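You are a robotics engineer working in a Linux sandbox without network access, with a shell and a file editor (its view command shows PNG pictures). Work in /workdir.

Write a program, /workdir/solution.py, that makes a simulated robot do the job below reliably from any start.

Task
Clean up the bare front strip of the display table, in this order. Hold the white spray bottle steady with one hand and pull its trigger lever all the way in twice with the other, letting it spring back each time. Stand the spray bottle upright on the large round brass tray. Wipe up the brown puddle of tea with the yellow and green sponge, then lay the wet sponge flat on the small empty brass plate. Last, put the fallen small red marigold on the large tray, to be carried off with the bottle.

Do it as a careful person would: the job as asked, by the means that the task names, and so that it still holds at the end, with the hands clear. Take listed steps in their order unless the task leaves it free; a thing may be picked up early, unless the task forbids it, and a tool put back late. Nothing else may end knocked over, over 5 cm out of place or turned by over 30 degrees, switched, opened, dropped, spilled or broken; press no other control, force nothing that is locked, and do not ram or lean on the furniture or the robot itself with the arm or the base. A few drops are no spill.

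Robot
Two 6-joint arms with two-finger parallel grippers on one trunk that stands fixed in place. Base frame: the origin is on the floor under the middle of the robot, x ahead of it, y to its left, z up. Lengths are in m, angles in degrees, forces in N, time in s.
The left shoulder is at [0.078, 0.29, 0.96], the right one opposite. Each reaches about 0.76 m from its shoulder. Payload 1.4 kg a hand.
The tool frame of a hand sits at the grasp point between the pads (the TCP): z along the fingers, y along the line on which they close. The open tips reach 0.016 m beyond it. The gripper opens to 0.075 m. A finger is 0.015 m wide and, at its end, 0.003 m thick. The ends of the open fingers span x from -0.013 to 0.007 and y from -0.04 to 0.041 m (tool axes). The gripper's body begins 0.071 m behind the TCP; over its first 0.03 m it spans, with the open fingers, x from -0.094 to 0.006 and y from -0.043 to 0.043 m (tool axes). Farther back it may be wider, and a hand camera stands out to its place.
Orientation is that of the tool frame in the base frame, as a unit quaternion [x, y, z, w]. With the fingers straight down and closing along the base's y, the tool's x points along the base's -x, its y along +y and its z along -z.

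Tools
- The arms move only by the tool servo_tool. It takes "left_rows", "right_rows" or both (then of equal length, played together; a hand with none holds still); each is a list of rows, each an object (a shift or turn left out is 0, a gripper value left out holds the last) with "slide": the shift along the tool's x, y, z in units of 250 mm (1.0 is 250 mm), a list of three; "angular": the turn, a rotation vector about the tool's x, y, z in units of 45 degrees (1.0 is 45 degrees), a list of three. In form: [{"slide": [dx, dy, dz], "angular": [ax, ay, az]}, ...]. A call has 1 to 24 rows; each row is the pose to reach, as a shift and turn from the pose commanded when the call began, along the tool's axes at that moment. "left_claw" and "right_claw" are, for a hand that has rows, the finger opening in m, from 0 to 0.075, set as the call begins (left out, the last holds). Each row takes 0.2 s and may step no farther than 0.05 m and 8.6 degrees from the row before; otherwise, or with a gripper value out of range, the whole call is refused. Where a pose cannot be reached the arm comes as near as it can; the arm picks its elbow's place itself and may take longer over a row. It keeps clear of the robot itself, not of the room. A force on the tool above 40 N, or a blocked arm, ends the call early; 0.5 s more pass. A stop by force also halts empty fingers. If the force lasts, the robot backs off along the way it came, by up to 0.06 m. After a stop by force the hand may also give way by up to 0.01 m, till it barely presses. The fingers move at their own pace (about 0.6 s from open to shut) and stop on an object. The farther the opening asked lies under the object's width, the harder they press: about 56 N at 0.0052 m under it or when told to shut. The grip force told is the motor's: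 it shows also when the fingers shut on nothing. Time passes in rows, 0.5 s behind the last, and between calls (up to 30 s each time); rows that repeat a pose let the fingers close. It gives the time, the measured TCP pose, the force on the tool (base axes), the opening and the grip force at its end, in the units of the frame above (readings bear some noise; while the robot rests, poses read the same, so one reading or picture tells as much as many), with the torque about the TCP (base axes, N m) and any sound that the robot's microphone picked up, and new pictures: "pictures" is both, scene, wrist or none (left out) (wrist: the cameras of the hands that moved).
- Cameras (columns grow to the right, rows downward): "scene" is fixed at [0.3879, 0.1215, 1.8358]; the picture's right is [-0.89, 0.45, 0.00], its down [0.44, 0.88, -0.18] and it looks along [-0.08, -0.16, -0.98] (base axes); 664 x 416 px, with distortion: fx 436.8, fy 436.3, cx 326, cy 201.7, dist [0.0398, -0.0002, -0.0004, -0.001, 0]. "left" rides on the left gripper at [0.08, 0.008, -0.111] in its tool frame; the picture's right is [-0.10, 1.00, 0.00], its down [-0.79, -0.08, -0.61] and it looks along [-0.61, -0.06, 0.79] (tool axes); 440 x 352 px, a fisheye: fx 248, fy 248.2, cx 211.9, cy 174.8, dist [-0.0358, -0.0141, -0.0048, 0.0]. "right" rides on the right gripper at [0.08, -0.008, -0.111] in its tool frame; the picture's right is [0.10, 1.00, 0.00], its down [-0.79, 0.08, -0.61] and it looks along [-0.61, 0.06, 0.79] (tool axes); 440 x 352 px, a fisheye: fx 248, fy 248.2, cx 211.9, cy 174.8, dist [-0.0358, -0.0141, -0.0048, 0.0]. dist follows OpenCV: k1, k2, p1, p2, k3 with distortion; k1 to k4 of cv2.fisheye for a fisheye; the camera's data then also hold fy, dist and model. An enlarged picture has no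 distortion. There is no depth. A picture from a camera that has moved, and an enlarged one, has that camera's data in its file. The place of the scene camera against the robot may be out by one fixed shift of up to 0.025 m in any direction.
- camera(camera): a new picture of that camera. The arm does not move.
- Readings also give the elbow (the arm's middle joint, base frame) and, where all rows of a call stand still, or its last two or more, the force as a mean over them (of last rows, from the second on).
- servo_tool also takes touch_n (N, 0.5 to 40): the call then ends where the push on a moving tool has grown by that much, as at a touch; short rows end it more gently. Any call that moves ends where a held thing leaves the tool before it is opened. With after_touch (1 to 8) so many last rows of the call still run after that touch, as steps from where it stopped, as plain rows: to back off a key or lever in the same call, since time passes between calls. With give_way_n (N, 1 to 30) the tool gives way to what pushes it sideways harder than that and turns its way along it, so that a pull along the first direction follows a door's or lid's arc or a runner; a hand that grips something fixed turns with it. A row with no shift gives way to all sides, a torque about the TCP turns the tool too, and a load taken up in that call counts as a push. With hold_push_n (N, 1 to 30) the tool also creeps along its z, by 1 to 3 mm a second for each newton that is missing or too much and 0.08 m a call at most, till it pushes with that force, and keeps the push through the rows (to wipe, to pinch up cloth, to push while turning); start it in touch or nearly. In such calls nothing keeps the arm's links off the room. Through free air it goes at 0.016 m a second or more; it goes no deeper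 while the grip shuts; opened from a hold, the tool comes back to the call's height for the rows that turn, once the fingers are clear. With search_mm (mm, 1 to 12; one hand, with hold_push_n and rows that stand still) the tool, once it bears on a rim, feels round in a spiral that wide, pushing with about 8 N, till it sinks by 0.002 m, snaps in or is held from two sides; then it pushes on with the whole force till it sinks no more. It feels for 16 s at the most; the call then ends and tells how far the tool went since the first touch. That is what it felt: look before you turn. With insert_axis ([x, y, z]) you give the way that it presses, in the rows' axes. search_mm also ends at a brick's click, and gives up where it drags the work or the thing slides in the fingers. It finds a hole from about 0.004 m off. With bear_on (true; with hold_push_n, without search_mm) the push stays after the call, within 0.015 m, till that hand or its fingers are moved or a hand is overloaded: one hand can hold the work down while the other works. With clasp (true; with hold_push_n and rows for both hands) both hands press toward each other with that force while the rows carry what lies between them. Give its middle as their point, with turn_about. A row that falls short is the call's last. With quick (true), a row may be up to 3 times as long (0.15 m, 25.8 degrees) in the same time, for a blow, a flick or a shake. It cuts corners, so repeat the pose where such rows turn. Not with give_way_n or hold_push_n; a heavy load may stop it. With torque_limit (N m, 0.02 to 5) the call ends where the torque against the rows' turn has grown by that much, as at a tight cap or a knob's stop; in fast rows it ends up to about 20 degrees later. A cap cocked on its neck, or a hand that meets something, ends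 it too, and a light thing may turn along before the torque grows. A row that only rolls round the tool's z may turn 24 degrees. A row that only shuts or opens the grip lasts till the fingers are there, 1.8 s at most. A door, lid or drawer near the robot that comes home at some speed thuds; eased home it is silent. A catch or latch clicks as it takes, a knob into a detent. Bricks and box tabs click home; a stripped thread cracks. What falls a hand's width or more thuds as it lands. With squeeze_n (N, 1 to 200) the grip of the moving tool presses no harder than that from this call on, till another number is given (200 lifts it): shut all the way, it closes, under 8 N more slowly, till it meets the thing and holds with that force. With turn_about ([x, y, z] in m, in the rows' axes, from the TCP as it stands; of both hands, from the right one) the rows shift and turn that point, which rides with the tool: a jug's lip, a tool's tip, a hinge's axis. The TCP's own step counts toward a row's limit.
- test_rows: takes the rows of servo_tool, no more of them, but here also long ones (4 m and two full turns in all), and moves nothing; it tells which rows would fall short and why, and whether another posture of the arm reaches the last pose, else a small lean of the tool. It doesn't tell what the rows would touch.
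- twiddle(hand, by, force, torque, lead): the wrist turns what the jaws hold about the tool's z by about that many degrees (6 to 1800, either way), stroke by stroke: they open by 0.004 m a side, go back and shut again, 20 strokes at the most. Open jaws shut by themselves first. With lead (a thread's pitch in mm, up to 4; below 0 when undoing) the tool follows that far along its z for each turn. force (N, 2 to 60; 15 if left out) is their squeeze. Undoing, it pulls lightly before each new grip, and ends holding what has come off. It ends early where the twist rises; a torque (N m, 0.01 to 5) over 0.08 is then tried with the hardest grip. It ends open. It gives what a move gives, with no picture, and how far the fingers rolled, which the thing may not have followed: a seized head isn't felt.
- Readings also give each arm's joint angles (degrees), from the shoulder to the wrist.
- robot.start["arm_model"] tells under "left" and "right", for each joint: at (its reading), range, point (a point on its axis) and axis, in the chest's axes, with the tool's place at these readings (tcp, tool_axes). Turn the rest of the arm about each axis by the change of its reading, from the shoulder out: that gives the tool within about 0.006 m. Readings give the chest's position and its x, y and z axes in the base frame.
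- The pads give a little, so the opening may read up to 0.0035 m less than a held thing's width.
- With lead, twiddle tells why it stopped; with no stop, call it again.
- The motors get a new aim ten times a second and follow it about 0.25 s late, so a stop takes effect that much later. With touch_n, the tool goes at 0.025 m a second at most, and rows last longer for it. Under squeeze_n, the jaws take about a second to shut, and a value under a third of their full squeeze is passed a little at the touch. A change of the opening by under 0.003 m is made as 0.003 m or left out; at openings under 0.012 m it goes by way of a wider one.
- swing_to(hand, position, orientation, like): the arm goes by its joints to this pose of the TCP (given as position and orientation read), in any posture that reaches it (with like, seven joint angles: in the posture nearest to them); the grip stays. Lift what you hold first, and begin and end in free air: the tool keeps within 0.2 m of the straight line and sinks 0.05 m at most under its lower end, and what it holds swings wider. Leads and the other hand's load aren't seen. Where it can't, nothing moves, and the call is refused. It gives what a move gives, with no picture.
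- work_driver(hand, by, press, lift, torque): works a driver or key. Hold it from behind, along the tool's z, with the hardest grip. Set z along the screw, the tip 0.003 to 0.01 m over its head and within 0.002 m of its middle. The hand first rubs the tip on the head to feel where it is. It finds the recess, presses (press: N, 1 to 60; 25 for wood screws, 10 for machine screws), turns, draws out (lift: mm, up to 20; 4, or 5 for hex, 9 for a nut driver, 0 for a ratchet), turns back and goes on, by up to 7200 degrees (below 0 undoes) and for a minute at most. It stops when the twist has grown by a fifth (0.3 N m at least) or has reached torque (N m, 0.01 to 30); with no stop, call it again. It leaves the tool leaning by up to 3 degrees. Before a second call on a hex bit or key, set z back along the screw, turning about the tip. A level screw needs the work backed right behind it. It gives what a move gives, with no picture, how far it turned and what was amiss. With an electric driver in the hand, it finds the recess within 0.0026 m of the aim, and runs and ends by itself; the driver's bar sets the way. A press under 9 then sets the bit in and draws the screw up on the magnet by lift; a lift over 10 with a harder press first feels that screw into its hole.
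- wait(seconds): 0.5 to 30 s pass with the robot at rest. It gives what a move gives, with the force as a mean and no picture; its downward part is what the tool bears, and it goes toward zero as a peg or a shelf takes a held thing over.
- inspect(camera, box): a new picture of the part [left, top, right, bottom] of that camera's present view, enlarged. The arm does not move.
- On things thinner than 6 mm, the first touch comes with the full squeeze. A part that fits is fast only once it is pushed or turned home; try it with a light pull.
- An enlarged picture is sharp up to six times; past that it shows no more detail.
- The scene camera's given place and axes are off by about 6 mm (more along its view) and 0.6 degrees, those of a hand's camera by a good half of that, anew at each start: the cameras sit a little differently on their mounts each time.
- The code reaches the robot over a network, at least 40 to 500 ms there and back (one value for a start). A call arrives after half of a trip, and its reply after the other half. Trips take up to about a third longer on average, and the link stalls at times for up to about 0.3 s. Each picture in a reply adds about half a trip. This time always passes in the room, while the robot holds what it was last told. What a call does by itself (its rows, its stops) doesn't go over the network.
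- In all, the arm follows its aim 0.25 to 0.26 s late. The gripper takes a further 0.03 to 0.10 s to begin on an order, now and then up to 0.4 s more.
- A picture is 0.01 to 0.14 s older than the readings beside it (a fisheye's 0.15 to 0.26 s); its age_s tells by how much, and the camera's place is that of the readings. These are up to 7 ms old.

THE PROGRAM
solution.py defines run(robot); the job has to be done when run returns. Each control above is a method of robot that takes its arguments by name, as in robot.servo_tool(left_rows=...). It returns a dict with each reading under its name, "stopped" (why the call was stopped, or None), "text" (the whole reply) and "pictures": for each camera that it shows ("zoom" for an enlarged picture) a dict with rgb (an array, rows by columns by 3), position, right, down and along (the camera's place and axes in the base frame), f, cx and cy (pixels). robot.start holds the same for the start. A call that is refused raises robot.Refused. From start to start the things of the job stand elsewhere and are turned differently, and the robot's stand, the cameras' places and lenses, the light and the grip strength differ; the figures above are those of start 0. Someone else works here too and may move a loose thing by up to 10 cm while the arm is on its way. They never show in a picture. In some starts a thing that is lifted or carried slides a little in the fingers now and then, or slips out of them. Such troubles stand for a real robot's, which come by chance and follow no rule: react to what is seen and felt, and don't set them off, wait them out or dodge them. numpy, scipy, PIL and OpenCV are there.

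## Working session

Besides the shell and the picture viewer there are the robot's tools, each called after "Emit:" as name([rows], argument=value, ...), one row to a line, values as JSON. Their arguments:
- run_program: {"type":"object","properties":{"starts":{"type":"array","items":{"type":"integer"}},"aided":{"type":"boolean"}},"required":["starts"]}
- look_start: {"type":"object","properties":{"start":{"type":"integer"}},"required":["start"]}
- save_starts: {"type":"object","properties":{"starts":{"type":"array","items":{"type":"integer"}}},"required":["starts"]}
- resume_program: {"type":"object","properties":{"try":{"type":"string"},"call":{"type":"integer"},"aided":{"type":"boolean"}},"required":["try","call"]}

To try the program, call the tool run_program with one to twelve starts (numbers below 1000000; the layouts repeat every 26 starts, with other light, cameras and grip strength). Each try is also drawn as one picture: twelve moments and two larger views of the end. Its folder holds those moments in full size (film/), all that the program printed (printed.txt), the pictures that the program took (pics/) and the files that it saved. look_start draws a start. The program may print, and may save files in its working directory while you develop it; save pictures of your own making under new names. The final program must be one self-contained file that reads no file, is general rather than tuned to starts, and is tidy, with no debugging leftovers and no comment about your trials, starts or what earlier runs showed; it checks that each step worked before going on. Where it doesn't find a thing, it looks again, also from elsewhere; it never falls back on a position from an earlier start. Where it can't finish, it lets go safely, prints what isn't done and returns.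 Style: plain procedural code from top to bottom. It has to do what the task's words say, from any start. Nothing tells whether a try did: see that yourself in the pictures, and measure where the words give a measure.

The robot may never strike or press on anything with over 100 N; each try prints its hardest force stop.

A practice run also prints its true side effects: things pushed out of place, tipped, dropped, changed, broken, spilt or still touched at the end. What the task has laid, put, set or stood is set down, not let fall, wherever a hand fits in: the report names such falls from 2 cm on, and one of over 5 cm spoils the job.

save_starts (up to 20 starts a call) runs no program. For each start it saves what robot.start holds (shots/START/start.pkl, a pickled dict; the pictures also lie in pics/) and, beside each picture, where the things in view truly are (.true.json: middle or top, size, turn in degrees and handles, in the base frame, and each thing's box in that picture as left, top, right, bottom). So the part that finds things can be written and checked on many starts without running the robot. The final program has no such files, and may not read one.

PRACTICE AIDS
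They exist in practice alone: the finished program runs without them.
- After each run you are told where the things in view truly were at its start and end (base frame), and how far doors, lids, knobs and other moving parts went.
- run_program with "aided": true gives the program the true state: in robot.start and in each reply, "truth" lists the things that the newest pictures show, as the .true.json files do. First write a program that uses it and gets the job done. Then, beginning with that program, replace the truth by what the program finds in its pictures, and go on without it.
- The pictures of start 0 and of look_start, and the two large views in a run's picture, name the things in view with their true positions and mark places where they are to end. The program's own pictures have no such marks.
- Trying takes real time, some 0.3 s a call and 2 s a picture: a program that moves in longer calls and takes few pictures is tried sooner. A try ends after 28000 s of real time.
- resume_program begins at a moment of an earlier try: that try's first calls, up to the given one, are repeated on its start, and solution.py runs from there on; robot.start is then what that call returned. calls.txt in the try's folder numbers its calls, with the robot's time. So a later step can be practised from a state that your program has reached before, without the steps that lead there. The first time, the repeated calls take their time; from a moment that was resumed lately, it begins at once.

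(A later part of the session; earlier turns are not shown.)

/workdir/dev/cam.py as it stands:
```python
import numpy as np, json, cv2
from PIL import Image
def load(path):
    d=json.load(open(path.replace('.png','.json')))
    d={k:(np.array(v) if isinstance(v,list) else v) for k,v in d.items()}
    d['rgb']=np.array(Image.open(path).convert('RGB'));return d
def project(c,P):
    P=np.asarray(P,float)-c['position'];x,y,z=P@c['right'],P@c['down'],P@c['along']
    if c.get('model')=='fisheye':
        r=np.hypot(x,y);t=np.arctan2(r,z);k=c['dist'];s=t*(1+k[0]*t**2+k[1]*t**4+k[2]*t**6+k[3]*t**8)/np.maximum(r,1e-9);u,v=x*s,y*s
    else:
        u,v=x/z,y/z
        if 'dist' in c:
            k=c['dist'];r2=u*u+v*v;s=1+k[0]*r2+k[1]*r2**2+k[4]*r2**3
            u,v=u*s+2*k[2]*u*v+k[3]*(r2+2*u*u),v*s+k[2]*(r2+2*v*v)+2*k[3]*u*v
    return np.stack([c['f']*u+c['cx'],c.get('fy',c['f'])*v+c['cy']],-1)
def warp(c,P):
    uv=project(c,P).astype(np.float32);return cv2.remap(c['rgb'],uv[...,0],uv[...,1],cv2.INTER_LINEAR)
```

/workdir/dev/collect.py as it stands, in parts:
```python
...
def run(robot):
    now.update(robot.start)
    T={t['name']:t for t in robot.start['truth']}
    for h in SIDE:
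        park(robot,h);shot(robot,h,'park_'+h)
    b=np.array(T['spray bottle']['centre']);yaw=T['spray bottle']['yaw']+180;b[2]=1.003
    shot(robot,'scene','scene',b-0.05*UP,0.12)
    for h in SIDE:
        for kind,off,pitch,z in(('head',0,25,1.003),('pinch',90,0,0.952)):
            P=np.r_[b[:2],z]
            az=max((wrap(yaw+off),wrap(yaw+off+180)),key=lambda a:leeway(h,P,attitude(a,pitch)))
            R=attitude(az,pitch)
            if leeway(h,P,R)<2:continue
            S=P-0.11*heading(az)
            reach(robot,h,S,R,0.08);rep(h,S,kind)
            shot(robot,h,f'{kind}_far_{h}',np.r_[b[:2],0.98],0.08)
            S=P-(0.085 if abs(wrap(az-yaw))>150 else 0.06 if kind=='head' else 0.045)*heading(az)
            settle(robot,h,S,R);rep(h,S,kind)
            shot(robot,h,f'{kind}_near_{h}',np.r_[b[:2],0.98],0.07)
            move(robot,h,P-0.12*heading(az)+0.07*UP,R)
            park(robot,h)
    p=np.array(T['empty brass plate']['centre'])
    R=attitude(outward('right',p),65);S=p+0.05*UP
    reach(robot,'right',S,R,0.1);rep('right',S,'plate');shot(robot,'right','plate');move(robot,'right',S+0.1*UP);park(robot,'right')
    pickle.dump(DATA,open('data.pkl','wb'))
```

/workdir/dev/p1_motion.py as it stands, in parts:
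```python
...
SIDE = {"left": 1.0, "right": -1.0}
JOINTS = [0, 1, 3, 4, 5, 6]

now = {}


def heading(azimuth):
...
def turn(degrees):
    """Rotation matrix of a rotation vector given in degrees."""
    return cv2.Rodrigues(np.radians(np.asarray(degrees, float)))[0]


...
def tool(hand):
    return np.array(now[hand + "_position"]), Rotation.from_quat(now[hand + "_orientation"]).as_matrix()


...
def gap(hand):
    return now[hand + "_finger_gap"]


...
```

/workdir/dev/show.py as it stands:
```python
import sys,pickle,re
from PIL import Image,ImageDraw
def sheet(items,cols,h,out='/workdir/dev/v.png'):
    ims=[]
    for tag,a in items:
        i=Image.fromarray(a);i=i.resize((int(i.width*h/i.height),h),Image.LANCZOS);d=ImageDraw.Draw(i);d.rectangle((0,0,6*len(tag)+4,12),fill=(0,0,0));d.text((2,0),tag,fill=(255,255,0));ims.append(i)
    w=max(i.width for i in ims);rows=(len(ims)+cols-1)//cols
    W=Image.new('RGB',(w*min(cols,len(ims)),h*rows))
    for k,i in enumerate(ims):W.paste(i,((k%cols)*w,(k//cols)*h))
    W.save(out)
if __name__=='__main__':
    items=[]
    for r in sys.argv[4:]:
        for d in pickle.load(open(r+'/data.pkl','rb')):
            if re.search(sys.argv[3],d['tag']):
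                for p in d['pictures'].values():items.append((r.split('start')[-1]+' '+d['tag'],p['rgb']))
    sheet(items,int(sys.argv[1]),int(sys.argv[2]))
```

View /workdir/dev/v.png

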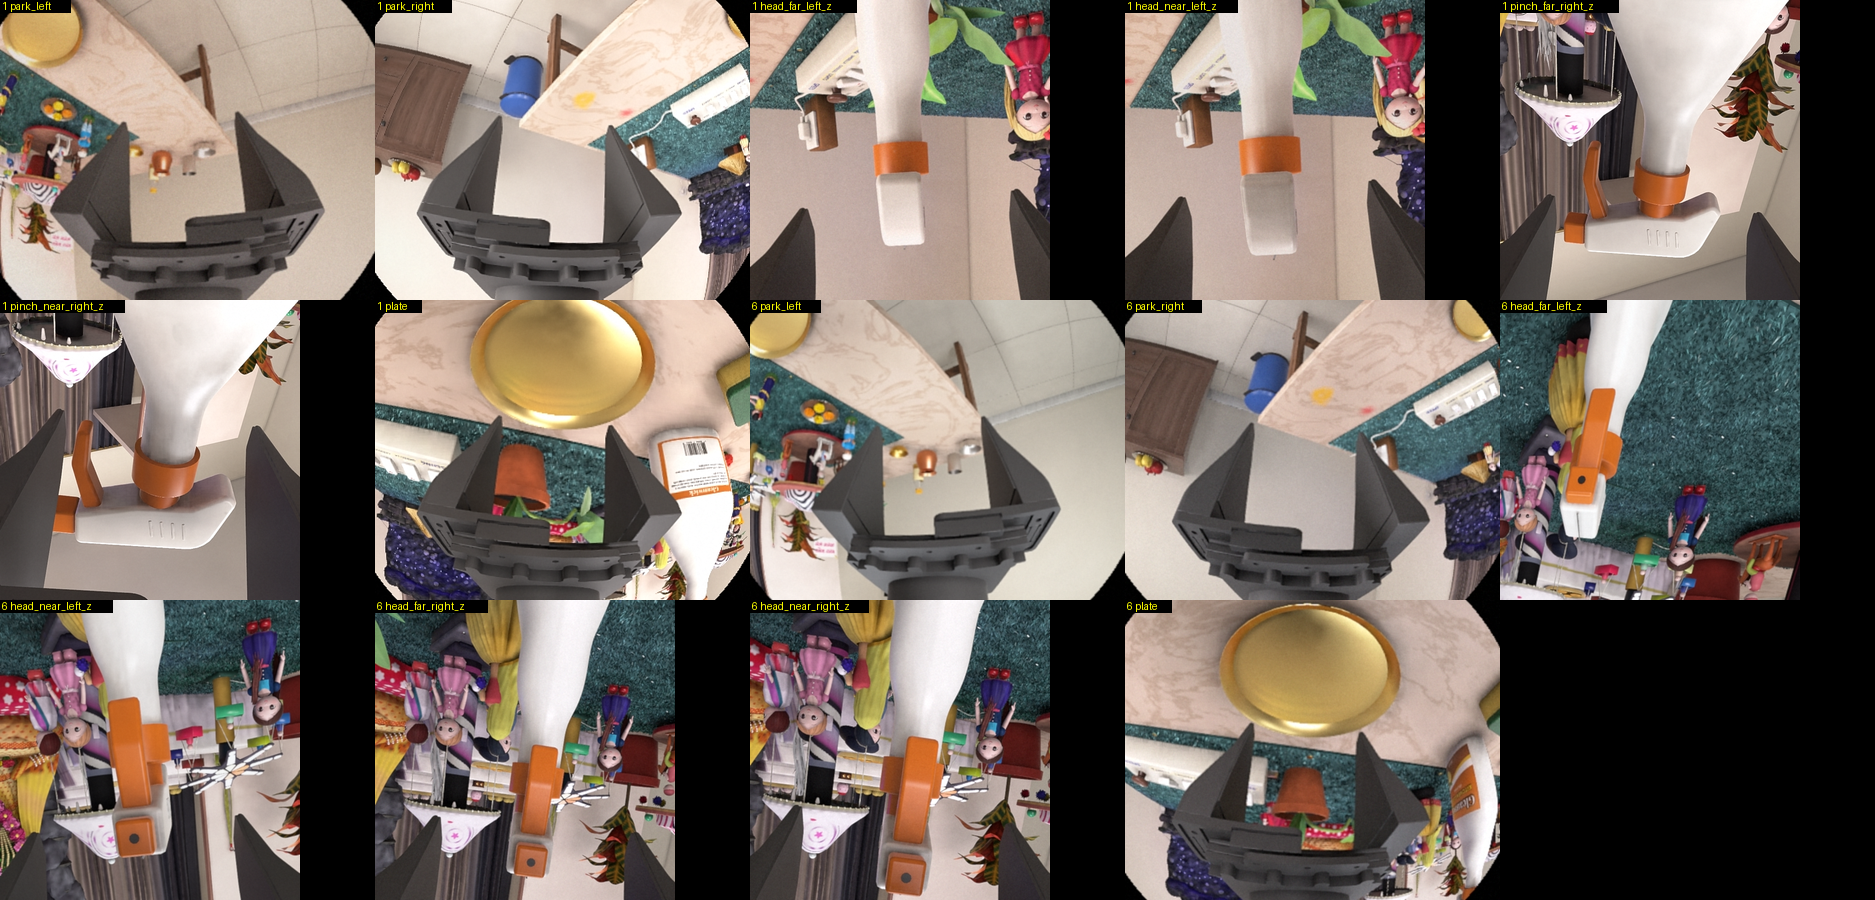

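```bash
cd /workdir; sed -i "s/if leeway(h,P,R)<2:continue/if min(leeway(h,P,R),leeway(h,P-0.11*heading(az),R),leeway(h,P-0.11*heading(az)+0.08*UP,R))<2:continue/; s/    print(tag,h,now\['time_s'\].*/    pass/" dev/collect.py; cat dev/p1_motion.py dev/collect.py > solution.py
```

```text
(no output)
```

Emit:
run_program(starts=[0,7,9,10,15,17,21], aided=true)

```text
start 0: the program ran to its end; ended at 68 s after 32 calls; force stops 0; side effects: sponge was laid on the spill, not wiped over it; picture: runs/007_start0/film.png
truly, at the start (base frame, m): spray bottle middle [0.498, -0.168, 0.885], turned -98.0 degrees; spray bottle trigger middle [0.503, -0.131, 0.975], turned to -0.0 degrees (shut 0.0, open 20.0); large brass tray middle [0.441, 0.246, 0.76], turned 166.0 degrees; sponge middle [0.392, -0.143, 0.766]; empty brass plate middle [0.41, -0.361, 0.758], turned -59.0 degrees; red marigold middle [0.413, 0.058, 0.762], turned -113.0 degrees; clay dancer figurine middle [0.641, 0.287, 0.823], turned 2.0 degrees; yellow sari doll middle [0.655, -0.049, 0.841], turned 90.0 degrees
truly, at the end (base frame, m): spray bottle middle [0.498, -0.168, 0.885], turned -98.0 degrees; spray bottle trigger middle [0.503, -0.131, 0.975], turned to -0.0 degrees (shut 0.0, open 20.0); large brass tray middle [0.441, 0.246, 0.76], turned 166.0 degrees; sponge middle [0.392, -0.143, 0.766]; empty brass plate middle [0.41, -0.361, 0.758], turned -59.0 degrees; red marigold middle [0.413, 0.058, 0.762], turned -113.0 degrees
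truly, parts that move: spray bottle trigger turns from 0 (shut) to 20 (open) degrees: -0 at the start, -0 to -0 on the way, -0 at the end; swing switch turns from 0 (shut) to 24 (open) degrees: -0 at the start, -0 to -0 on the way, -0 at the end; canopy tassel turns from -60 (shut) to 60 (open) degrees: 0 at the start, 0 to 0 on the way, 0 at the end; rose-frocked doll rider turns from -70 (shut) to 70 (open) degrees: -0 at the start, -0 to -0 on the way, -0 at the end; umbrella switch turns from 0 (shut) to 24 (open) degrees: -0 at the start, -0 to -0 on the way, -0 at the end; canopy tassel turns from -60 (shut) to 60 (open) degrees: 0 at the start, 0 to 0 on the way, 0 at the end; blue-frocked doll rider turns from -70 (shut) to 70 (open) degrees: -0 at the start, -0 to -0 on the way, -0 at the end; blonde doll's right arm turns from 0 (shut) to 130 (open) degrees: 61.5 at the start, 61.5 to 61.5 on the way, 61.5 at the end

start 7: the program ran to its end; ended at 52 s after 30 calls; force stops 0; side effects: sponge was laid on the spill, not wiped over it; picture: runs/007_start7/film.png
truly, at the start (base frame, m): spray bottle middle [0.585, -0.014, 0.885], turned -160.0 degrees; spray bottle trigger middle [0.62, -0.002, 0.975], turned to -0.0 degrees (shut 0.0, open 20.0); large brass tray middle [0.489, 0.353, 0.76], turned -178.0 degrees; sponge middle [0.402, -0.05, 0.766]; empty brass plate middle [0.494, -0.235, 0.758], turned -177.0 degrees; red marigold middle [0.591, 0.116, 0.762], turned -50.0 degrees
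truly, at the end (base frame, m): spray bottle middle [0.585, -0.014, 0.885], turned -160.0 degrees; spray bottle trigger middle [0.62, -0.002, 0.975], turned to -0.0 degrees (shut 0.0, open 20.0); large brass tray middle [0.489, 0.353, 0.76], turned -178.0 degrees; sponge middle [0.402, -0.05, 0.766]; empty brass plate middle [0.494, -0.235, 0.758], turned -177.0 degrees; red marigold middle [0.591, 0.116, 0.762], turned -50.0 degrees
truly, parts that move: spray bottle trigger turns from 0 (shut) to 20 (open) degrees: -0 at the start, -0 to -0 on the way, -0 at the end; blue-frocked doll rider turns from -70 (shut) to 70 (open) degrees: -0 at the start, -0 to -0 on the way, -0 at the end; rose-frocked doll rider turns from -70 (shut) to 70 (open) degrees: -0 at the start, -0 to -0 on the way, -0 at the end; umbrella ride canopy turns from 0 (shut) to 360 (open) degrees: -0 at the start, -0 to -0 on the way, -0 at the end; black-hatted doll rider turns from -70 (shut) to 70 (open) degrees: 0 at the start, 0 to 0 on the way, 0 at the end; floral-frocked doll rider turns from -70 (shut) to 70 (open) degrees: -0 at the start, -0 to -0 on the way, -0 at the end; canopy tassel turns from -60 (shut) to 60 (open) degrees: 0 at the start, 0 to 0 on the way, 0 at the end; swing switch turns from 0 (shut) to 24 (open) degrees: -0 at the start, -0 to -0 on the way, -0 at the end

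start 9: the program ran to its end; ended at 51 s after 31 calls; force stops 0; side effects: sponge was laid on the spill, not wiped over it; picture: runs/007_start9/film.png
truly, at the start (base frame, m): spray bottle middle [0.625, -0.103, 0.885], turned 27.0 degrees; spray bottle trigger middle [0.592, -0.12, 0.975], turned to -0.0 degrees (shut 0.0, open 20.0); large brass tray middle [0.507, 0.299, 0.76], turned 114.0 degrees; sponge middle [0.47, -0.1, 0.766]; empty brass plate middle [0.584, -0.272, 0.758], turned 13.0 degrees; red marigold middle [0.628, 0.009, 0.762], turned 48.0 degrees
truly, at the end (base frame, m): spray bottle middle [0.625, -0.103, 0.885], turned 27.0 degrees; spray bottle trigger middle [0.592, -0.12, 0.975], turned to -0.0 degrees (shut 0.0, open 20.0); large brass tray middle [0.507, 0.299, 0.76], turned 114.0 degrees; sponge middle [0.47, -0.1, 0.766]; empty brass plate middle [0.584, -0.272, 0.758], turned 13.0 degrees; red marigold middle [0.628, 0.009, 0.762], turned 48.0 degrees
truly, parts that move: spray bottle trigger turns from 0 (shut) to 20 (open) degrees: -0 at the start, -0 to -0 on the way, -0 at the end; rose-frocked doll rider turns from -70 (shut) to 70 (open) degrees: -0 at the start, -0 to -0 on the way, -0 at the end; blue-frocked doll rider turns from -70 (shut) to 70 (open) degrees: -0 at the start, -0 to -0 on the way, -0 at the end; umbrella ride canopy turns from 0 (shut) to 360 (open) degrees: -0 at the start, -0 to -0 on the way, -0 at the end; canopy tassel turns from -60 (shut) to 60 (open) degrees: 0 at the start, 0 to 0 on the way, 0 at the end; swing switch turns from 0 (shut) to 24 (open) degrees: -0 at the start, -0 to -0 on the way, -0 at the end; umbrella switch turns from 0 (shut) to 24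 (open) degrees: -0 at the start, -0 to -0 on the way, -0 at the end; floral-frocked doll rider turns from -70 (shut) to 70 (open) degrees: -0 at the start, -0 to -0 on the way, -0 at the end

start 10: the program ran to its end; ended at 75 s after 43 calls; force stops 0; side effects: sponge was laid on the spill, not wiped over it; picture: runs/007_start10/film.png
truly, at the start (base frame, m): spray bottle middle [0.544, -0.089, 0.885], turned -102.0 degrees; large brass tray middle [0.441, 0.253, 0.76], turned -80.0 degrees; sponge middle [0.409, -0.141, 0.766]; empty brass plate middle [0.376, -0.321, 0.758], turned -46.0 degrees; red marigold middle [0.507, 0.014, 0.762], turned 130.0 degrees; small potted plant middle [0.673, -0.233, 0.825], turned -90.0 degrees
truly, at the end (base frame, m): spray bottle middle [0.544, -0.089, 0.885], turned -102.0 degrees; spray bottle trigger middle [0.552, -0.053, 0.975], turned to -0.0 degrees (shut 0.0, open 20.0); large brass tray middle [0.441, 0.253, 0.76], turned -80.0 degrees; sponge middle [0.409, -0.141, 0.766]; empty brass plate middle [0.376, -0.321, 0.758], turned -46.0 degrees; red marigold middle [0.507, 0.014, 0.762], turned 130.0 degrees
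truly, parts that move: spray bottle trigger turns from 0 (shut) to 20 (open) degrees: -0 at the start, -0 to -0 on the way, -0 at the end; swing switch turns from 0 (shut) to 24 (open) degrees: -0 at the start, -0 to -0 on the way, -0 at the end; rose-frocked doll rider turns from -70 (shut) to 70 (open) degrees: -0 at the start, -0 to -0 on the way, -0 at the end; blue-frocked doll rider turns from -70 (shut) to 70 (open) degrees: -0 at the start, -0 to -0 on the way, -0 at the end; canopy tassel turns from -60 (shut) to 60 (open) degrees: 0 at the start, 0 to 0 on the way, 0 at the end; canopy tassel turns from -60 (shut) to 60 (open) degrees: 0 at the start, 0 to 0 on the way, 0 at the end; canopy tassel turns from -60 (shut) to 60 (open) degrees: 0 at the start, 0 to 0 on the way, 0 at the end; umbrella switch turns from 0 (shut) to 24 (open) degrees: -0 at the start, -0 to -0 on the way, -0 at the end

start 15: the program ran to its end; ended at 78 s after 47 calls; force stops 0; side effects: sponge was laid on the spill, not wiped over it; picture: runs/007_start15/film.png
truly, at the start (base frame, m): spray bottle middle [0.481, -0.067, 0.885], turned 163.0 degrees; spray bottle trigger middle [0.516, -0.078, 0.975], turned to -0.0 degrees (shut 0.0, open 20.0); large brass tray middle [0.404, 0.353, 0.76], turned 74.0 degrees; sponge middle [0.355, -0.055, 0.766]; empty brass plate middle [0.469, -0.267, 0.758], turned -22.0 degrees; red marigold middle [0.538, 0.06, 0.762], turned 41.0 degrees; yellow sari doll middle [0.662, 0.051, 0.841], turned 90.0 degrees; carousel switch middle [0.674, -0.429, 0.802], turned to -0.0 degrees (shut 0.0, open 24.0); umbrella switch middle [0.674, -0.382, 0.802], turned to -0.0 degrees (shut 0.0, open 24.0); lights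 switch middle [0.675, -0.476, 0.802], turned to 24.0 degrees (shut 0.0, open 24.0)
truly, at the end (base frame, m): spray bottle middle [0.481, -0.067, 0.885], turned 163.0 degrees; spray bottle trigger middle [0.516, -0.078, 0.975], turned to -0.0 degrees (shut 0.0, open 20.0); large brass tray middle [0.404, 0.353, 0.76], turned 74.0 degrees; sponge middle [0.355, -0.055, 0.766]; empty brass plate middle [0.469, -0.267, 0.758], turned -22.0 degrees; red marigold middle [0.538, 0.06, 0.762], turned 41.0 degrees
truly, parts that move: spray bottle trigger turns from 0 (shut) to 20 (open) degrees: -0 at the start, -0 to -0 on the way, -0 at the end; carousel switch turns from 0 (shut) to 24 (open) degrees: -0 at the start, -0 to -0 on the way, -0 at the end; umbrella switch turns from 0 (shut) to 24 (open) degrees: -0 at the start, -0 to -0 on the way, -0 at the end; lights switch turns from 0 (shut) to 24 (open) degrees: 24 at the start, 24 to 24 on the way, 24 at the end; swing switch turns from 0 (shut) to 24 (open) degrees: -0 at the start, -0 to -0 on the way, -0 at the end; canopy tassel turns from -60 (shut) to 60 (open) degrees: 0 at the start, 0 to 0 on the way, 0 at the end; canopy tassel turns from -60 (shut) to 60 (open) degrees: 0 at the start, 0 to 0 on the way, 0 at the end; canopy tassel turns from -60 (shut) to 60 (open) degrees: 0 at the start, 0 to 0 on the way, 0 at the end

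start 17: the program ran to its end; ended at 90 s after 45 calls; force stops 0; side effects: sponge was laid on the spill, not wiped over it; picture: runs/007_start17/film.png
truly, at the start (base frame, m): spray bottle middle [0.529, -0.022, 0.885], turned -4.0 degrees; spray bottle trigger middle [0.492, -0.019, 0.975], turned to -0.0 degrees (shut 0.0, open 20.0); large brass tray middle [0.393, 0.281, 0.76], turned -8.0 degrees; sponge middle [0.349, -0.099, 0.766]; empty brass plate middle [0.441, -0.254, 0.758], turned -170.0 degrees; red marigold middle [0.479, 0.06, 0.762], turned -166.0 degrees
truly, at the end (base frame, m): spray bottle middle [0.529, -0.022, 0.885], turned -4.0 degrees; spray bottle trigger middle [0.492, -0.019, 0.975], turned to -0.0 degrees (shut 0.0, open 20.0); large brass tray middle [0.393, 0.281, 0.76], turned -8.0 degrees; sponge middle [0.349, -0.099, 0.766]; empty brass plate middle [0.441, -0.254, 0.758], turned -170.0 degrees; red marigold middle [0.479, 0.06, 0.762], turned -166.0 degrees
truly, parts that move: spray bottle trigger turns from 0 (shut) to 20 (open) degrees: -0 at the start, -0 to -0 on the way, -0 at the end; canopy tassel turns from -60 (shut) to 60 (open) degrees: 0 at the start, 0 to 0 on the way, 0 at the end; rose-frocked doll rider turns from -70 (shut) to 70 (open) degrees: -0 at the start, -0 to -0 on the way, -0 at the end; blue-frocked doll rider turns from -70 (shut) to 70 (open) degrees: -0 at the start, -0 to -0 on the way, -0 at the end; swing switch turns from 0 (shut) to 24 (open) degrees: -0 at the start, -0 to -0 on the way, -0 at the end; umbrella switch turns from 0 (shut) to 24 (open) degrees: -0 at the start, -0 to -0 on the way, -0 at the end; blonde doll's right arm turns from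 0 (shut) to 130 (open) degrees: 61.5 at the start, 61.5 to 61.5 on the way, 61.5 at the end; blonde doll's left arm turns from 0 (shut) to 130 (open) degrees: 6 at the start, 6 to 6 on the way, 6 at the end

start 21: the program ran to its end; ended at 72 s after 35 calls; force stops 0; side effects: sponge was laid on the spill, not wiped over it; picture: runs/007_start21/film.png
truly, at the start (base frame, m): spray bottle middle [0.601, -0.006, 0.885], turned 102.0 degrees; spray bottle trigger middle [0.608, -0.041, 0.975], turned to -0.0 degrees (shut 0.0, open 20.0); large brass tray middle [0.462, 0.255, 0.76], turned -94.0 degrees; sponge middle [0.41, -0.266, 0.766]; empty brass plate middle [0.569, -0.297, 0.758], turned 103.0 degrees; red marigold middle [0.561, 0.101, 0.762], turned -81.0 degrees
truly, at the end (base frame, m): spray bottle middle [0.601, -0.006, 0.885], turned 102.0 degrees; spray bottle trigger middle [0.608, -0.041, 0.975], turned to -0.0 degrees (shut 0.0, open 20.0); large brass tray middle [0.462, 0.255, 0.76], turned -94.0 degrees; sponge middle [0.41, -0.266, 0.766]; empty brass plate middle [0.569, -0.297, 0.758], turned 103.0 degrees; red marigold middle [0.561, 0.101, 0.762], turned -81.0 degrees
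truly, parts that move: spray bottle trigger turns from 0 (shut) to 20 (open) degrees: -0 at the start, -0 to -0 on the way, -0 at the end; rose-frocked doll rider turns from -70 (shut) to 70 (open) degrees: -0 at the start, -0 to -0 on the way, -0 at the end; blue-frocked doll rider turns from -70 (shut) to 70 (open) degrees: -0 at the start, -0 to -0 on the way, -0 at the end; canopy tassel turns from -60 (shut) to 60 (open) degrees: 0 at the start, 0 to 0 on the way, 0 at the end; canopy tassel turns from -60 (shut) to 60 (open) degrees: 0 at the start, 0 to 0 on the way, 0 at the end; umbrella ride canopy turns from 0 (shut) to 360 (open) degrees: -0 at the start, -0 to -0 on the way, -0 at the end; canopy tassel turns from -60 (shut) to 60 (open) degrees: 0 at the start, 0 to 0 on the way, 0 at the end; black-hatted doll rider turns from -70 (shut) to 70 (open) degrees: 0 at the start, 0 to 0 on the way, 0 at the end
```

```bash
cd /workdir; cat > dev/col.py <<'E'
import sys,pickle,json;sys.path.insert(0,'dev')
from cam import *
np.set_printoptions(precision=3,suppress=True,linewidth=200)
def lc(rgb):
    l=np.log(rgb.astype(float)+8);return np.stack([l[...,0]-l[...,1],l[...,1]-l[...,2]],-1)
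for s in range(0,40,2):
    d=pickle.load(open(f'shots/{s}/start.pkl','rb'));c=d['pictures']['scene']
    T={t['name']:t for t in json.load(open(f'shots/{s}/pics/000_scene.true.json'))['things']}
    sp=np.array(T['sponge']['centre'])
    X,Y=np.meshgrid(np.arange(-.09,.09,.002),np.arange(-.09,.09,.002))
    im=warp(c,np.dstack([X+sp[0],Y+sp[1],X*0+0.782]));L=lc(im)
    m=(L[...,0]<-0.25)&(L[...,1]>0.2)
    off=np.array([X[m].mean(),Y[m].mean(),0])
    def at(n,z,r0,r1):
        if n not in T:return np.zeros(3)
        p=np.array(T[n]['centre'])+off;a=np.linspace(0,6.28,50);r=np.linspace(r0,r1,50)[::-1]
        P=np.stack([p[0]+r*np.cos(a*7),p[1]+r*np.sin(a*7),a*0+z],-1)[None];return np.median(warp(c,P)[0],0)
    o=[('marb',at('empty brass plate',.75,.09,.1)),('grn',at('sponge',.782,0,.02)),('red',at('red marigold',.77,0,.008)),('rim',at('large brass tray',.765,.105,.11)),('tray',at('large brass tray',.76,0,.08))]
    print(s,(off[:2]*1000).round(),m.sum(),*[f'{n} {v.astype(int)}{lc(v).round(2)}' for n,v in o])
E
python3 dev/col.py; python3 dev/show.py 5 300 'scene_z' runs/006_start* runs/007_start*
```

```text
0 [13. -9.] 1342 marb [194 169 152][0.13 0.1 ] grn [55 93 61][-0.47  0.38] red [207  81  71][0.88 0.12] rim [181 151  93][0.17 0.45] tray [254 255 254][-0.  0.]
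2 [ 8. -4.] 1330 marb [201 172 150][0.15 0.13] grn [59 94 60][-0.42  0.41] red [220  67  51][1.11 0.25] rim [162 126  74][0.23 0.49] tray [239 221 157][0.08 0.32]
4 [-1. 12.] 1426 marb [203 183 169][0.1  0.08] grn [56 98 67][-0.5   0.35] red [212  63  51][1.13 0.19] rim [163 137  90][0.16 0.39] tray [248 251 242][-0.01  0.03]
6 [ 0. 22.] 1131 marb [181 160 148][0.12 0.07] grn [53 90 61][-0.47  0.35] red [210  60  49][1.16 0.18] rim [162 129  76][0.22 0.49] tray [228 223 170][0.02 0.26]
8 [-3. -0.] 1354 marb [182 159 148][0.13 0.07] grn [55 92 64][-0.46  0.33] red [232  72  59][1.1  0.18] rim [184 152 104][0.18 0.36] tray [255 255 255][0. 0.]
10 [14. -2.] 1452 marb [147 129 119][0.13 0.07] grn [45 78 53][-0.48  0.34] red [188  54  44][1.15 0.18] rim [152 121  64][0.21 0.59] tray [233 225 181][0.03 0.21]
12 [ 9. 12.] 1391 marb [216 191 174][0.12 0.09] grn [ 63 108  73][-0.49  0.36] red [246  76  62][1.11 0.18] rim [179 146  81][0.19 0.55] tray [255 255 212][0.   0.18]
14 [ 12. -22.] 1243 marb [173 170 167][0.02 0.01] grn [48 94 67][-0.6  0.3] red [202  73  64][0.95 0.12] rim [182 173 119][0.05 0.36] tray [244 255 255][-0.04  0.  ]
16 [7. 3.] 1355 marb [206 179 161][0.13 0.1 ] grn [ 61 101  67][-0.46  0.38] red [235  72  58][1.11 0.2 ] rim [205 169 110][0.18 0.41] tray [255 254 255][ 0. -0.]
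18 [  4. -17.] 1221 marb [206 169 142][0.19 0.16] grn [60 95 59][-0.42  0.43] red [242  70  52][1.16 0.27] rim [215 172  98][0.21 0.53] tray [255 254 218][0.   0.15]
20 [ 0. -3.] 1328 marb [192 161 138][0.17 0.15] grn [58 95 61][-0.44  0.4 ] red [221  59  43][1.23 0.26] rim [196 148  80][0.27 0.57] tray [255 255 255][0. 0.]
22 [  9. -15.] 1341 marb [213 188 174][0.12 0.08] grn [ 60 103  70][-0.48  0.35] red [229  69  55][1.12 0.2 ] rim [194 169 138][0.13 0.19] tray [250 253 254][-0.01 -0.01]
24 [15. -5.] 1300 marb [209 176 157][0.16 0.11] grn [62 99 64][-0.42  0.4 ] red [235  67  51][1.18 0.24] rim [199 158  91][0.22 0.52] tray [255 255 252][0.   0.01]
26 [-5.  8.] 1299 marb [200 176 156][0.12 0.12] grn [58 97 63][-0.46  0.39] red [220  63  48][1.16 0.24] rim [189 154  79][0.2  0.62] tray [255 255 252][0.   0.01]
28 [4. 9.] 1347 marb [212 183 159][0.14 0.14] grn [ 63 102  64][-0.44  0.42] red [228  68  52][1.13 0.24] rim [165 122  73][0.28 0.47] tray [248 229 152][0.08 0.39]
30 [26. -0.] 1370 marb [169 150 136][0.11 0.09] grn [52 90 60][-0.49  0.36] red [200  58  47][1.14 0.19] rim [148 114  81][0.25 0.31] tray [243 244 244][-0.  0.]
32 [17.  4.] 1376 marb [203 181 167][0.11 0.07] grn [ 61 105  71][-0.5   0.36] red [250  82  66][1.05 0.2 ] rim [175 146  85][0.18 0.5 ] tray [253 253 245][0.   0.03]
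34 [ 7. -2.] 1380 marb [172 148 132][0.14 0.11] grn [54 91 60][-0.47  0.38] red [223  68  54][1.11 0.21] rim [173 137  69][0.22 0.63] tray [248 247 195][0.   0.23]
36 [16.  8.] 1063 marb [195 174 160][0.11 0.08] grn [56 98 68][-0.5   0.33] red [201  65  54][1.05 0.16] rim [226 197 173][0.13 0.12] tray [255 255 255][0. 0.]
38 [ 4. 15.] 1065 marb [142 118 101][0.17 0.14] grn [41 69 44][-0.45  0.39] red [170  45  34][1.21 0.23] rim [157 130  77][0.18 0.49] tray [205 202 196][0.01 0.03]
```

View /workdir/dev/v.png

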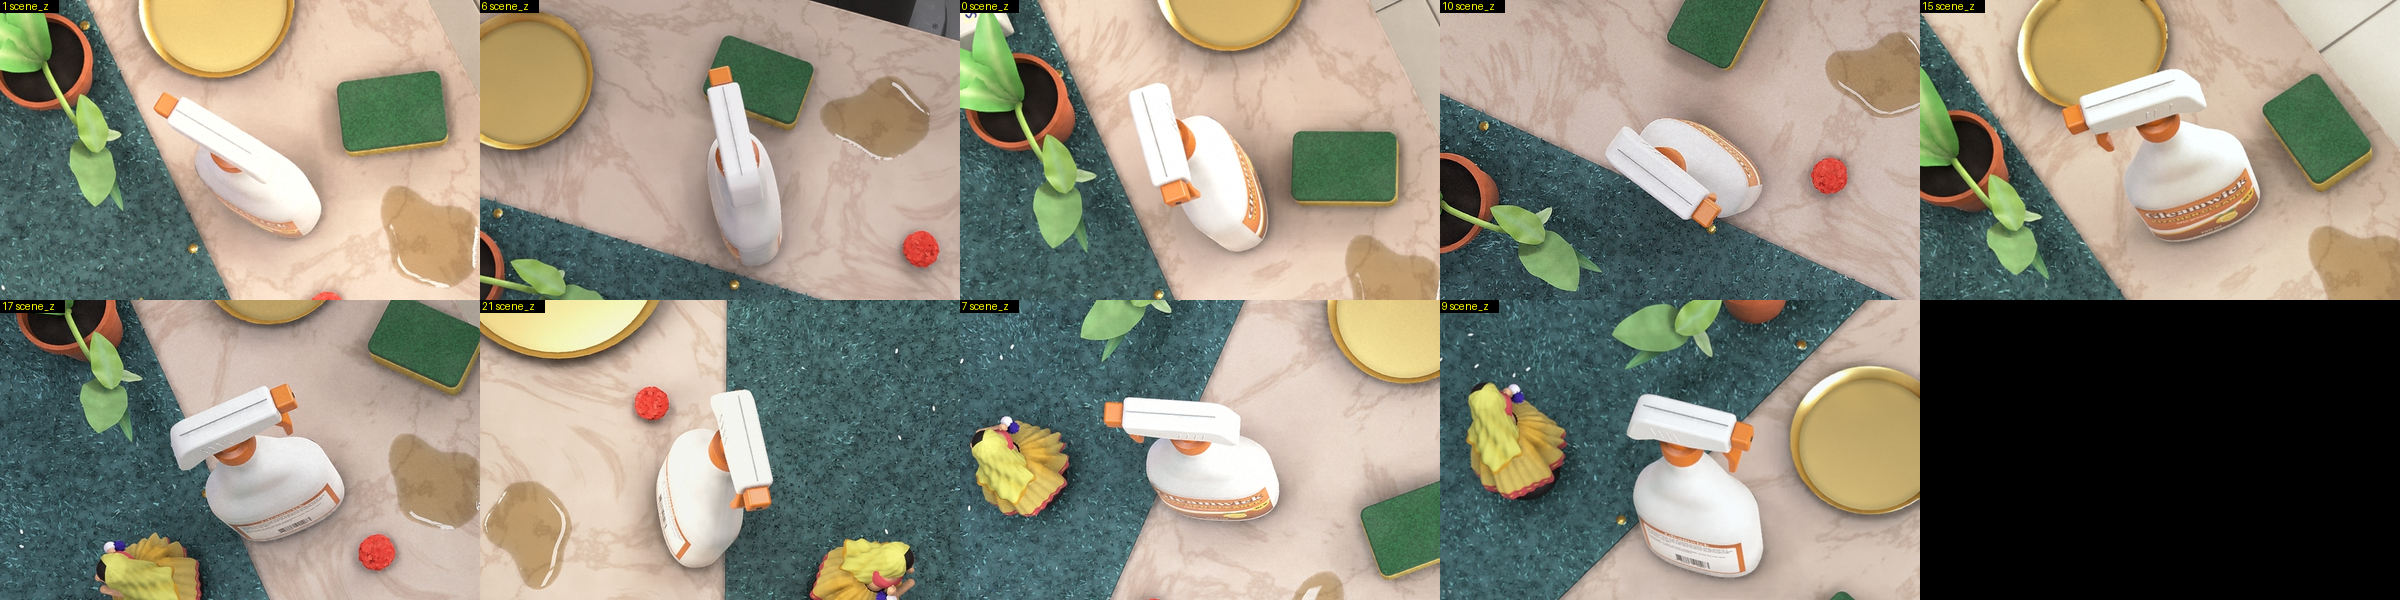

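```bash
cd /workdir; cat > dev/p2_vision.py <<'E'


def project(view, points):
    points = np.asarray(points, float) - view["position"]
    x, y, z = points @ view["right"], points @ view["down"], points @ view["along"]
    if view.get("model") == "fisheye":
        radius = np.maximum(np.hypot(x, y), 1e-9)
        angle = np.arctan2(radius, z)
        scale = angle * np.polyval([*view["dist"][::-1], 1], angle ** 2) / radius
    else:
        z = np.maximum(z, 1e-3)
        k1, k2 = view.get("dist", (0, 0))[:2]
        scale = np.polyval([k2, k1, 1], (x * x + y * y) / (z * z)) / z
    return np.stack([view["f"] * x * scale + view["cx"], view.get("fy", view["f"]) * y * scale + view["cy"]], -1)


def scale_at(view, point):
    """Pixels to a metre at that point."""
    return np.linalg.norm(project(view, point + 0.001 * view["right"]) - project(view, point)) * 1000


def ramp(value, zero, one):
    return np.clip((value - zero) / (one - zero), 0, 1).astype(np.float32)


def tints(rgb, blur=0.7):
    """Log ratios red to green and green to blue, which shading hardly changes, and the brightness."""
    rgb = cv2.GaussianBlur(rgb.astype(np.float32), (0, 0), blur)
    logs = np.log(rgb + 8)
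    return logs[..., 0] - logs[..., 1], logs[..., 1] - logs[..., 2], rgb.max(-1)


def gripper_grey(rgb):
    warm, yellow, bright = tints(rgb)
    return (bright < 125) & (np.abs(warm - 0.02) < 0.17) & (np.abs(yellow) < 0.17)


def mount_error(view, place, axes, opening):
    """How far a hand's camera sits off its given place, in tool axes, from where it sees the fingertips."""
    tips = np.array([place + axes @ [0.007, side * (opening / 2 + 0.001), 0.016] for side in (-1, 1)])
    grey = ndimage.binary_opening(gripper_grey(view["rgb"]), np.ones((2, 2)))
    seen = []
    for column, row in project(view, tips).astype(int):
        window = grey[row - 25:row + 35, column - 30:column + 30]
        labels = ndimage.label(window)[0]
        rows, columns = np.nonzero(window & (labels == np.bincount(labels[-1], window[-1]).argmax()))
        if len(rows) < 60 or rows.min() == 0 or (rows < rows.min() + 8).sum() > 70:
            return None
        seen.append([column - 30 + columns[rows < rows.min() + 3].mean(), row - 25 + rows.min()])
    slopes = np.array([(project(view, tips - 0.001 * axis) - project(view, tips)).ravel() * 1000 for axis in axes.T])
    error = np.linalg.lstsq(slopes.T, (seen - project(view, tips)).ravel(), rcond=None)[0]
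    return error if np.linalg.norm(error) < 0.015 else None
E
cat > dev/t1.py <<'E'
import pickle,glob
exec(open('dev/p1_motion.py').read()+open('dev/p2_vision.py').read())
np.set_printoptions(precision=1,suppress=True,linewidth=200)
E={}
for s in range(40):
    d=pickle.load(open(f'shots/{s}/start.pkl','rb'));now.update(d)
    for h in SIDE:
        e=mount_error(d['pictures'][h],*tool(h),gap(h));E[s,h]=e
for h in SIDE:
    A=np.array([e for (s,k),e in E.items() if k==h and e is not None])*1000;print(h,len(A),A.mean(0),A.std(0),np.abs(A).max(0))
for f in sorted(glob.glob('runs/00[67]*/data.pkl')):
    s=int(f.split('start')[1].split('/')[0])
    for d in pickle.load(open(f,'rb')):
        if d['tag'].startswith('park'):
            h=d['tag'][5:];now.update(d['now']);e=mount_error(d['pictures'][h],*tool(h),gap(h))
            print(s,h,None if e is None else e*1000,None if E[s,h] is None else E[s,h]*1000)
E
python3 dev/t1.py
```

```text
left 38 [ 0.1 -0.2  4.6] [3.  2.3 3.8] [ 6.9  6.9 12.5]
right 38 [0.1 0.5 4.5] [3.  2.6 3.7] [ 8.5  5.7 14.5]
1 left None [-6.7 -1.2  7.9]
1 right [-3.   1.5  5.7] [-2.7  1.   5.3]
6 left [ 1.3  0.2 -1.4] [ 1.5 -0.1 -0.8]
6 right [2.2 0.4 5.4] [ 1.5 -0.8  7.2]
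0 left [ 2.5  6.7 -1.2] [2.2 6.9 1.9]
0 right None [ 1.3 -1.6  2.8]
10 left [ 0.3 -1.7 -3.6] [ 1.7 -2.  -1.1]
10 right [1.4 4.  0.1] [ 1.5  3.4 -0.3]
15 left None [-2.3 -1.7 11. ]
15 right None [-8.5  4.8  9.7]
17 left [-0.8 -3.3  5.6] [-1.5 -4.4  7.2]
17 right [0.2 5.3 5.7] [-0.4  4.1  8. ]
21 left [0.4 1.1 3.4] [0.3 1.7 3.3]
21 right [2.  1.4 4.2] [2.1 1.1 4.1]
7 left [-0.5 -3.1  1.7] [-0.6 -2.9  2.4]
7 right [ 2.6 -0.3  6.6] [ 2.9 -0.1  6. ]
9 left [ 0.4 -3.2  0.4] [ 1.1 -3.9  0.8]
9 right [ 1.7 -2.3  1.7] [ 1.7 -2.5  1.3]
```

```bash
cd /workdir; python3 - <<'E'
s=open('dev/p2_vision.py').read()
i=s.index('def gripper_grey')
s=s[:i]+'''def mount_error(view, place, axes, opening):
    """How far a hand's camera sits off its given place, in tool axes, from where it sees the fingertips."""
    tips = np.array([place + axes @ [0.006, side * (opening / 2 + 0.002), 0.0145] for side in (-1, 1)])
    seen = []
    for column, row in project(view, tips).astype(int):
        window = cv2.resize(view["rgb"][row - 25:row + 45, column - 35:column + 35], None, fx=3, fy=3,
                            interpolation=cv2.INTER_CUBIC)
        warm, yellow, bright = tints(window, 1.5)
        finger = bright[-30:] < np.percentile(bright[-30:], 15)
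        grey = ((bright < 0.55 * bright[-30:][finger].mean() + 0.45 * np.percentile(bright[:60], 60))
                & (np.abs(warm - np.median(warm[-30:][finger])) < 0.2)
                & (np.abs(yellow - np.median(yellow[-30:][finger])) < 0.2))
        labels = ndimage.label(ndimage.binary_opening(grey, np.ones((4, 4))))[0]
        rows, columns = np.nonzero(labels == max(1, np.bincount(labels[-1], labels[-1] > 0).argmax()))
        if len(rows) < 600 or rows.min() == 0 or (rows < rows.min() + 24).sum() > 600:
            return None
        seen.append([column - 35 + (columns[rows < rows.min() + 9].mean() - 1) / 3, row - 25 + (rows.min() - 1) / 3])
    slopes = np.array([(project(view, tips - 0.001 * axis) - project(view, tips)).ravel() * 1000 for axis in axes.T])
    error = np.linalg.lstsq(slopes.T, (seen - project(view, tips)).ravel(), rcond=None)[0]
    return error if np.linalg.norm(error) < 0.016 else None
'''
open('dev/p2_vision.py','w').write(s)
E
python3 dev/t1.py
```

```text
left 38 [ 0.6 -0.1 -0.9] [3.  2.2 3.6] [ 7.7  7.3 11.3]
right 37 [ 0.5  0.5 -0.7] [3.3 2.6 3.7] [9.8 5.6 8.6]
1 left None [-6.4 -0.9  2. ]
1 right [-2.4  1.3  0.2] [-2.4  0.9  0.2]
6 left [ 2.   0.3 -6.4] [ 2.1  0.2 -6. ]
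6 right None [ 2.1 -0.9  1.9]
0 left [ 3.2  6.6 -6.6] [ 2.8  7.3 -3.5]
0 right [ 1.2 -1.7 -3.7] [ 1.4 -1.7 -2.6]
10 left [ 1.6 -1.7 -8.6] [ 2.1 -1.8 -6. ]
10 right [ 2.   3.8 -4.9] [ 2.1  3.2 -5. ]
15 left None [-1.4 -1.5  5. ]
15 right None [-8.2  4.5  4.4]
17 left [-0.1 -3.2  1. ] [-0.4 -4.2  1.4]
17 right None [0.8 4.  2.5]
21 left [ 1.   1.3 -2.2] [ 0.6  2.1 -1.8]
21 right [ 2.5  1.2 -1.2] [ 2.6  1.  -0.7]
7 left [ 0.3 -2.9 -3.4] [ 0.1 -2.7 -2.6]
7 right [ 3.4 -0.4  1.2] [ 3.4 -0.2  1.1]
9 left [ 1.1 -2.9 -4.8] [ 1.3 -3.8 -4.3]
9 right [ 2.3 -2.4 -3.3] [ 2.2 -2.6 -3.4]
```

```bash
cd /workdir; cat >> dev/t1.py <<'E'
import sys;sys.path.insert(0,'dev');from show import sheet
it=[]
for (s,h),e in E.items():
    if e is None or s in(15,17):
        d=pickle.load(open(f'shots/{s}/start.pkl','rb'));it.append((f'{s}{h}{e is None}',d['pictures'][h]['rgb'][100:220,100:330]))
for f in sorted(glob.glob('runs/00[67]*/data.pkl')):
    s=int(f.split('start')[1].split('/')[0])
    for d in pickle.load(open(f,'rb')):
        if d['tag'].startswith('park') and s in(1,6,15):it.append((f'{s}'+d['tag'],d['pictures'][d['tag'][5:]]['rgb'][100:220,100:330]))
sheet(it,5,180)
E
python3 dev/t1.py >/dev/null
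```

```text
(no output)
```

View /workdir/dev/v.png

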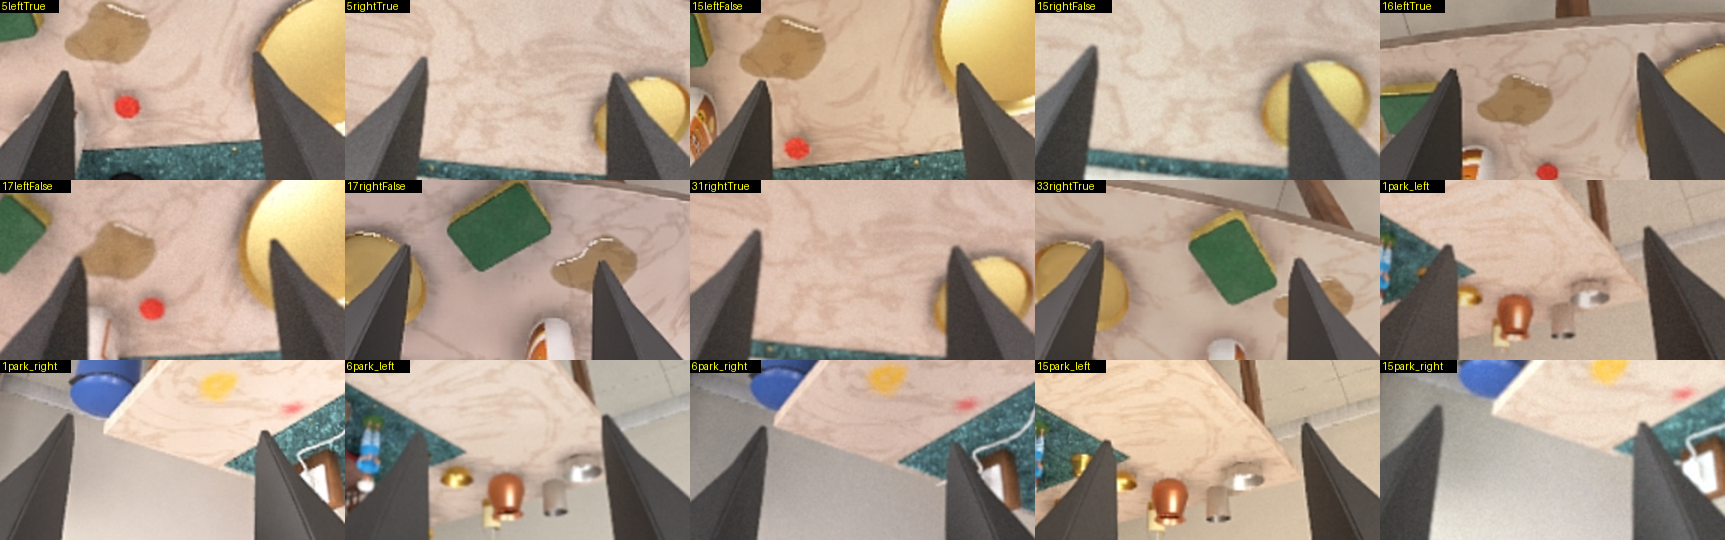

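```bash
cd /workdir; python3 - <<'E'
s=open('dev/p2_vision.py').read()
s=s.replace('''        warm, yellow, bright = tints(window, 1.5)''','''        warm, _, bright = tints(window, 1.5)''')
s=s.replace('''                & (np.abs(warm - np.median(warm[-30:][finger])) < 0.2)
                & (np.abs(yellow - np.median(yellow[-30:][finger])) < 0.2))''','''                & (warm > np.median(warm[-30:][finger]) - 0.18))''')
s+='''

def ring(radius_x, radius_y, height, squareness=2.0, count=24):
    angles = np.linspace(0, 2 * np.pi, count, endpoint=False)
    x, y = np.cos(angles), np.sin(angles)
    norm = (np.abs(x) ** squareness + np.abs(y) ** squareness) ** (1 / squareness)
    return np.column_stack([radius_x * x / norm, radius_y * y / norm, np.full(count, height)])


def drum(radius, low, high):
    return np.vstack([ring(radius, radius, low), ring(radius, radius, high)])


def slab(outline, width):
    return np.array([[x, side * width / 2, z] for x, z in outline for side in (-1, 1)])


def bottle_parts(pulled=0.0):
    """Convex parts with their paint. Origin in the middle of the collar, x towards the nozzle."""
    pivot, swing = np.array([0.0355, 0, 0.029]), turn([0, pulled, 0])
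    lever = [slab([(0.0305, 0.026), (0.0405, 0.026), (0.0465, 0.0), (0.0385, 0.0)], 0.016),
             slab([(0.0465, 0.0), (0.0385, 0.0), (0.037, -0.018), (0.0445, -0.018)], 0.016)]
    return [(np.vstack([ring(0.053, 0.029, -0.219, 2.6), ring(0.053, 0.029, -0.122, 2.6)]), LABEL),
            (np.vstack([ring(0.053, 0.029, -0.122, 2.6), ring(0.046, 0.027, -0.103, 2.5),
                        ring(0.015, 0.014, -0.040)]), WHITE),
            (drum(0.014, -0.040, -0.009), WHITE),
            (drum(0.017, -0.009, 0.009), ORANGE),
            (drum(0.0105, 0.009, 0.021), ORANGE),
            (slab([(-0.019, 0.020), (0.046, 0.028), (0.046, 0.051), (-0.019, 0.051)], 0.026), WHITE),
            (slab([(-0.019, 0.020), (-0.019, 0.051), (-0.030, 0.043), (-0.038, 0.013), (-0.032, 0.009)], 0.026), WHITE),
            (slab([(0.046, 0.032), (0.058, 0.032), (0.058, 0.048), (0.046, 0.048)], 0.016), ORANGE),
            *[((part - pivot) @ swing.T + pivot, ORANGE) for part in lever]]


def render(view, parts, place, axes):
    """Picture of convex parts at a pose, far ones first."""
    eye = axes.T @ (view["position"] - place)
    canvas = np.zeros(view["rgb"].shape, np.uint8)
    for points, paint in sorted(parts, key=lambda part: -np.abs(eye - np.clip(eye, part[0].min(0), part[0].max(0)))[::2].sum()):
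        pixels = np.clip(project(view, points @ axes.T + place), -3000, 3000)
        cv2.fillConvexPoly(canvas, cv2.convexHull(np.int32(pixels * 16)), paint, cv2.LINE_AA, 4)
    return canvas.astype(np.float32) / 255


def fit_shape(view, draw, evidence, weight, guess, steps, spreads, blurs):
    """Least-squares fit of the drawing `draw(values)` to the evidence, from coarse to fine.

    `spreads` says how far each value is expected to lie from its guess; `blurs` are in pixels."""
    values, steps, spreads = np.array(guess, float), np.array(steps, float), np.array(spreads, float)
    for blur in blurs:
        for _ in range(4):
            def misfit(at):
                return cv2.GaussianBlur((draw(at) - evidence) * weight, (0, 0), blur).ravel()
            residual = misfit(values)
            slopes = np.array([(misfit(values + step) - misfit(values - step)) / 2 for step in np.diag(steps)])
            normal = slopes @ slopes.T
            noise = 1.0 * blur
            prior = noise * (steps / spreads) ** 2
            change = np.linalg.solve(normal + np.diag(prior), -slopes @ residual - prior * (values - guess) / steps)
            values += steps * change * min(1, 8 / max(np.abs(change).max(), 1e-9))
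            if np.abs(change).max() < 0.15:
                break
    return values


def bottle_colours(rgb):
    warm, yellow, bright = tints(rgb)
    orange = (ramp(warm, 0.22, 0.42) * ramp(yellow, 0.25, 0.5) * ramp(yellow - 0.5 * warm, -0.02, 0.12)
              * ramp(warm - 0.3 * yellow, 0.0, 0.12) * ramp(bright, 50, 80))
    white = ramp(np.hypot(warm - 0.03, yellow - 0.03), 0.2, 0.1) * ramp(bright, 90, 130)
    return orange, white
'''
open('dev/p2_vision.py','w').write(s)
s=open('dev/p1_motion.py').read()
s=s.replace("JOINTS = [0, 1, 3, 4, 5, 6]\n","JOINTS = [0, 1, 3, 4, 5, 6]\nORANGE, WHITE, LABEL = (255, 0, 0), (0, 255, 0), (0, 0, 255)\nTABLE = 0.75\nCOLLAR = 0.219\n")
open('dev/p1_motion.py','w').write(s)
E
python3 dev/t1.py | head -2
cat > dev/t2.py <<'E'
import pickle,glob,sys,re
sys.path.insert(0,'dev');from show import sheet
exec(open('dev/p1_motion.py').read()+open('dev/p2_vision.py').read())
it=[]
for f in sorted(glob.glob('runs/00[67]*/data.pkl')):
    s=int(f.split('start')[1].split('/')[0])
    for d in pickle.load(open(f,'rb')):
        if re.search('(head_near.*|pinch_near_right)_z',d['tag']) or (d['tag']=='scene_z' and s in(1,15,10)):
            rgb=d['pictures']['zoom']['rgb'];o,w=bottle_colours(rgb)
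            im=rgb//2;im[...,2]=np.maximum(im[...,2],o*255);im[...,1]=np.maximum(im[...,1],o*255)
            it.append((f'{s}'+d['tag'],im[:,:440] if 'scene' not in d['tag'] else im[:,110:530]))
sheet(it,8,230)
E
python3 dev/t2.py
```

```text
left 38 [ 0.6  0.  -1.4] [3.  2.2 3.6] [ 7.6  7.3 11.3]
right 37 [ 0.6  0.6 -1. ] [3.3 2.6 3.6] [9.5 5.4 8.4]
```

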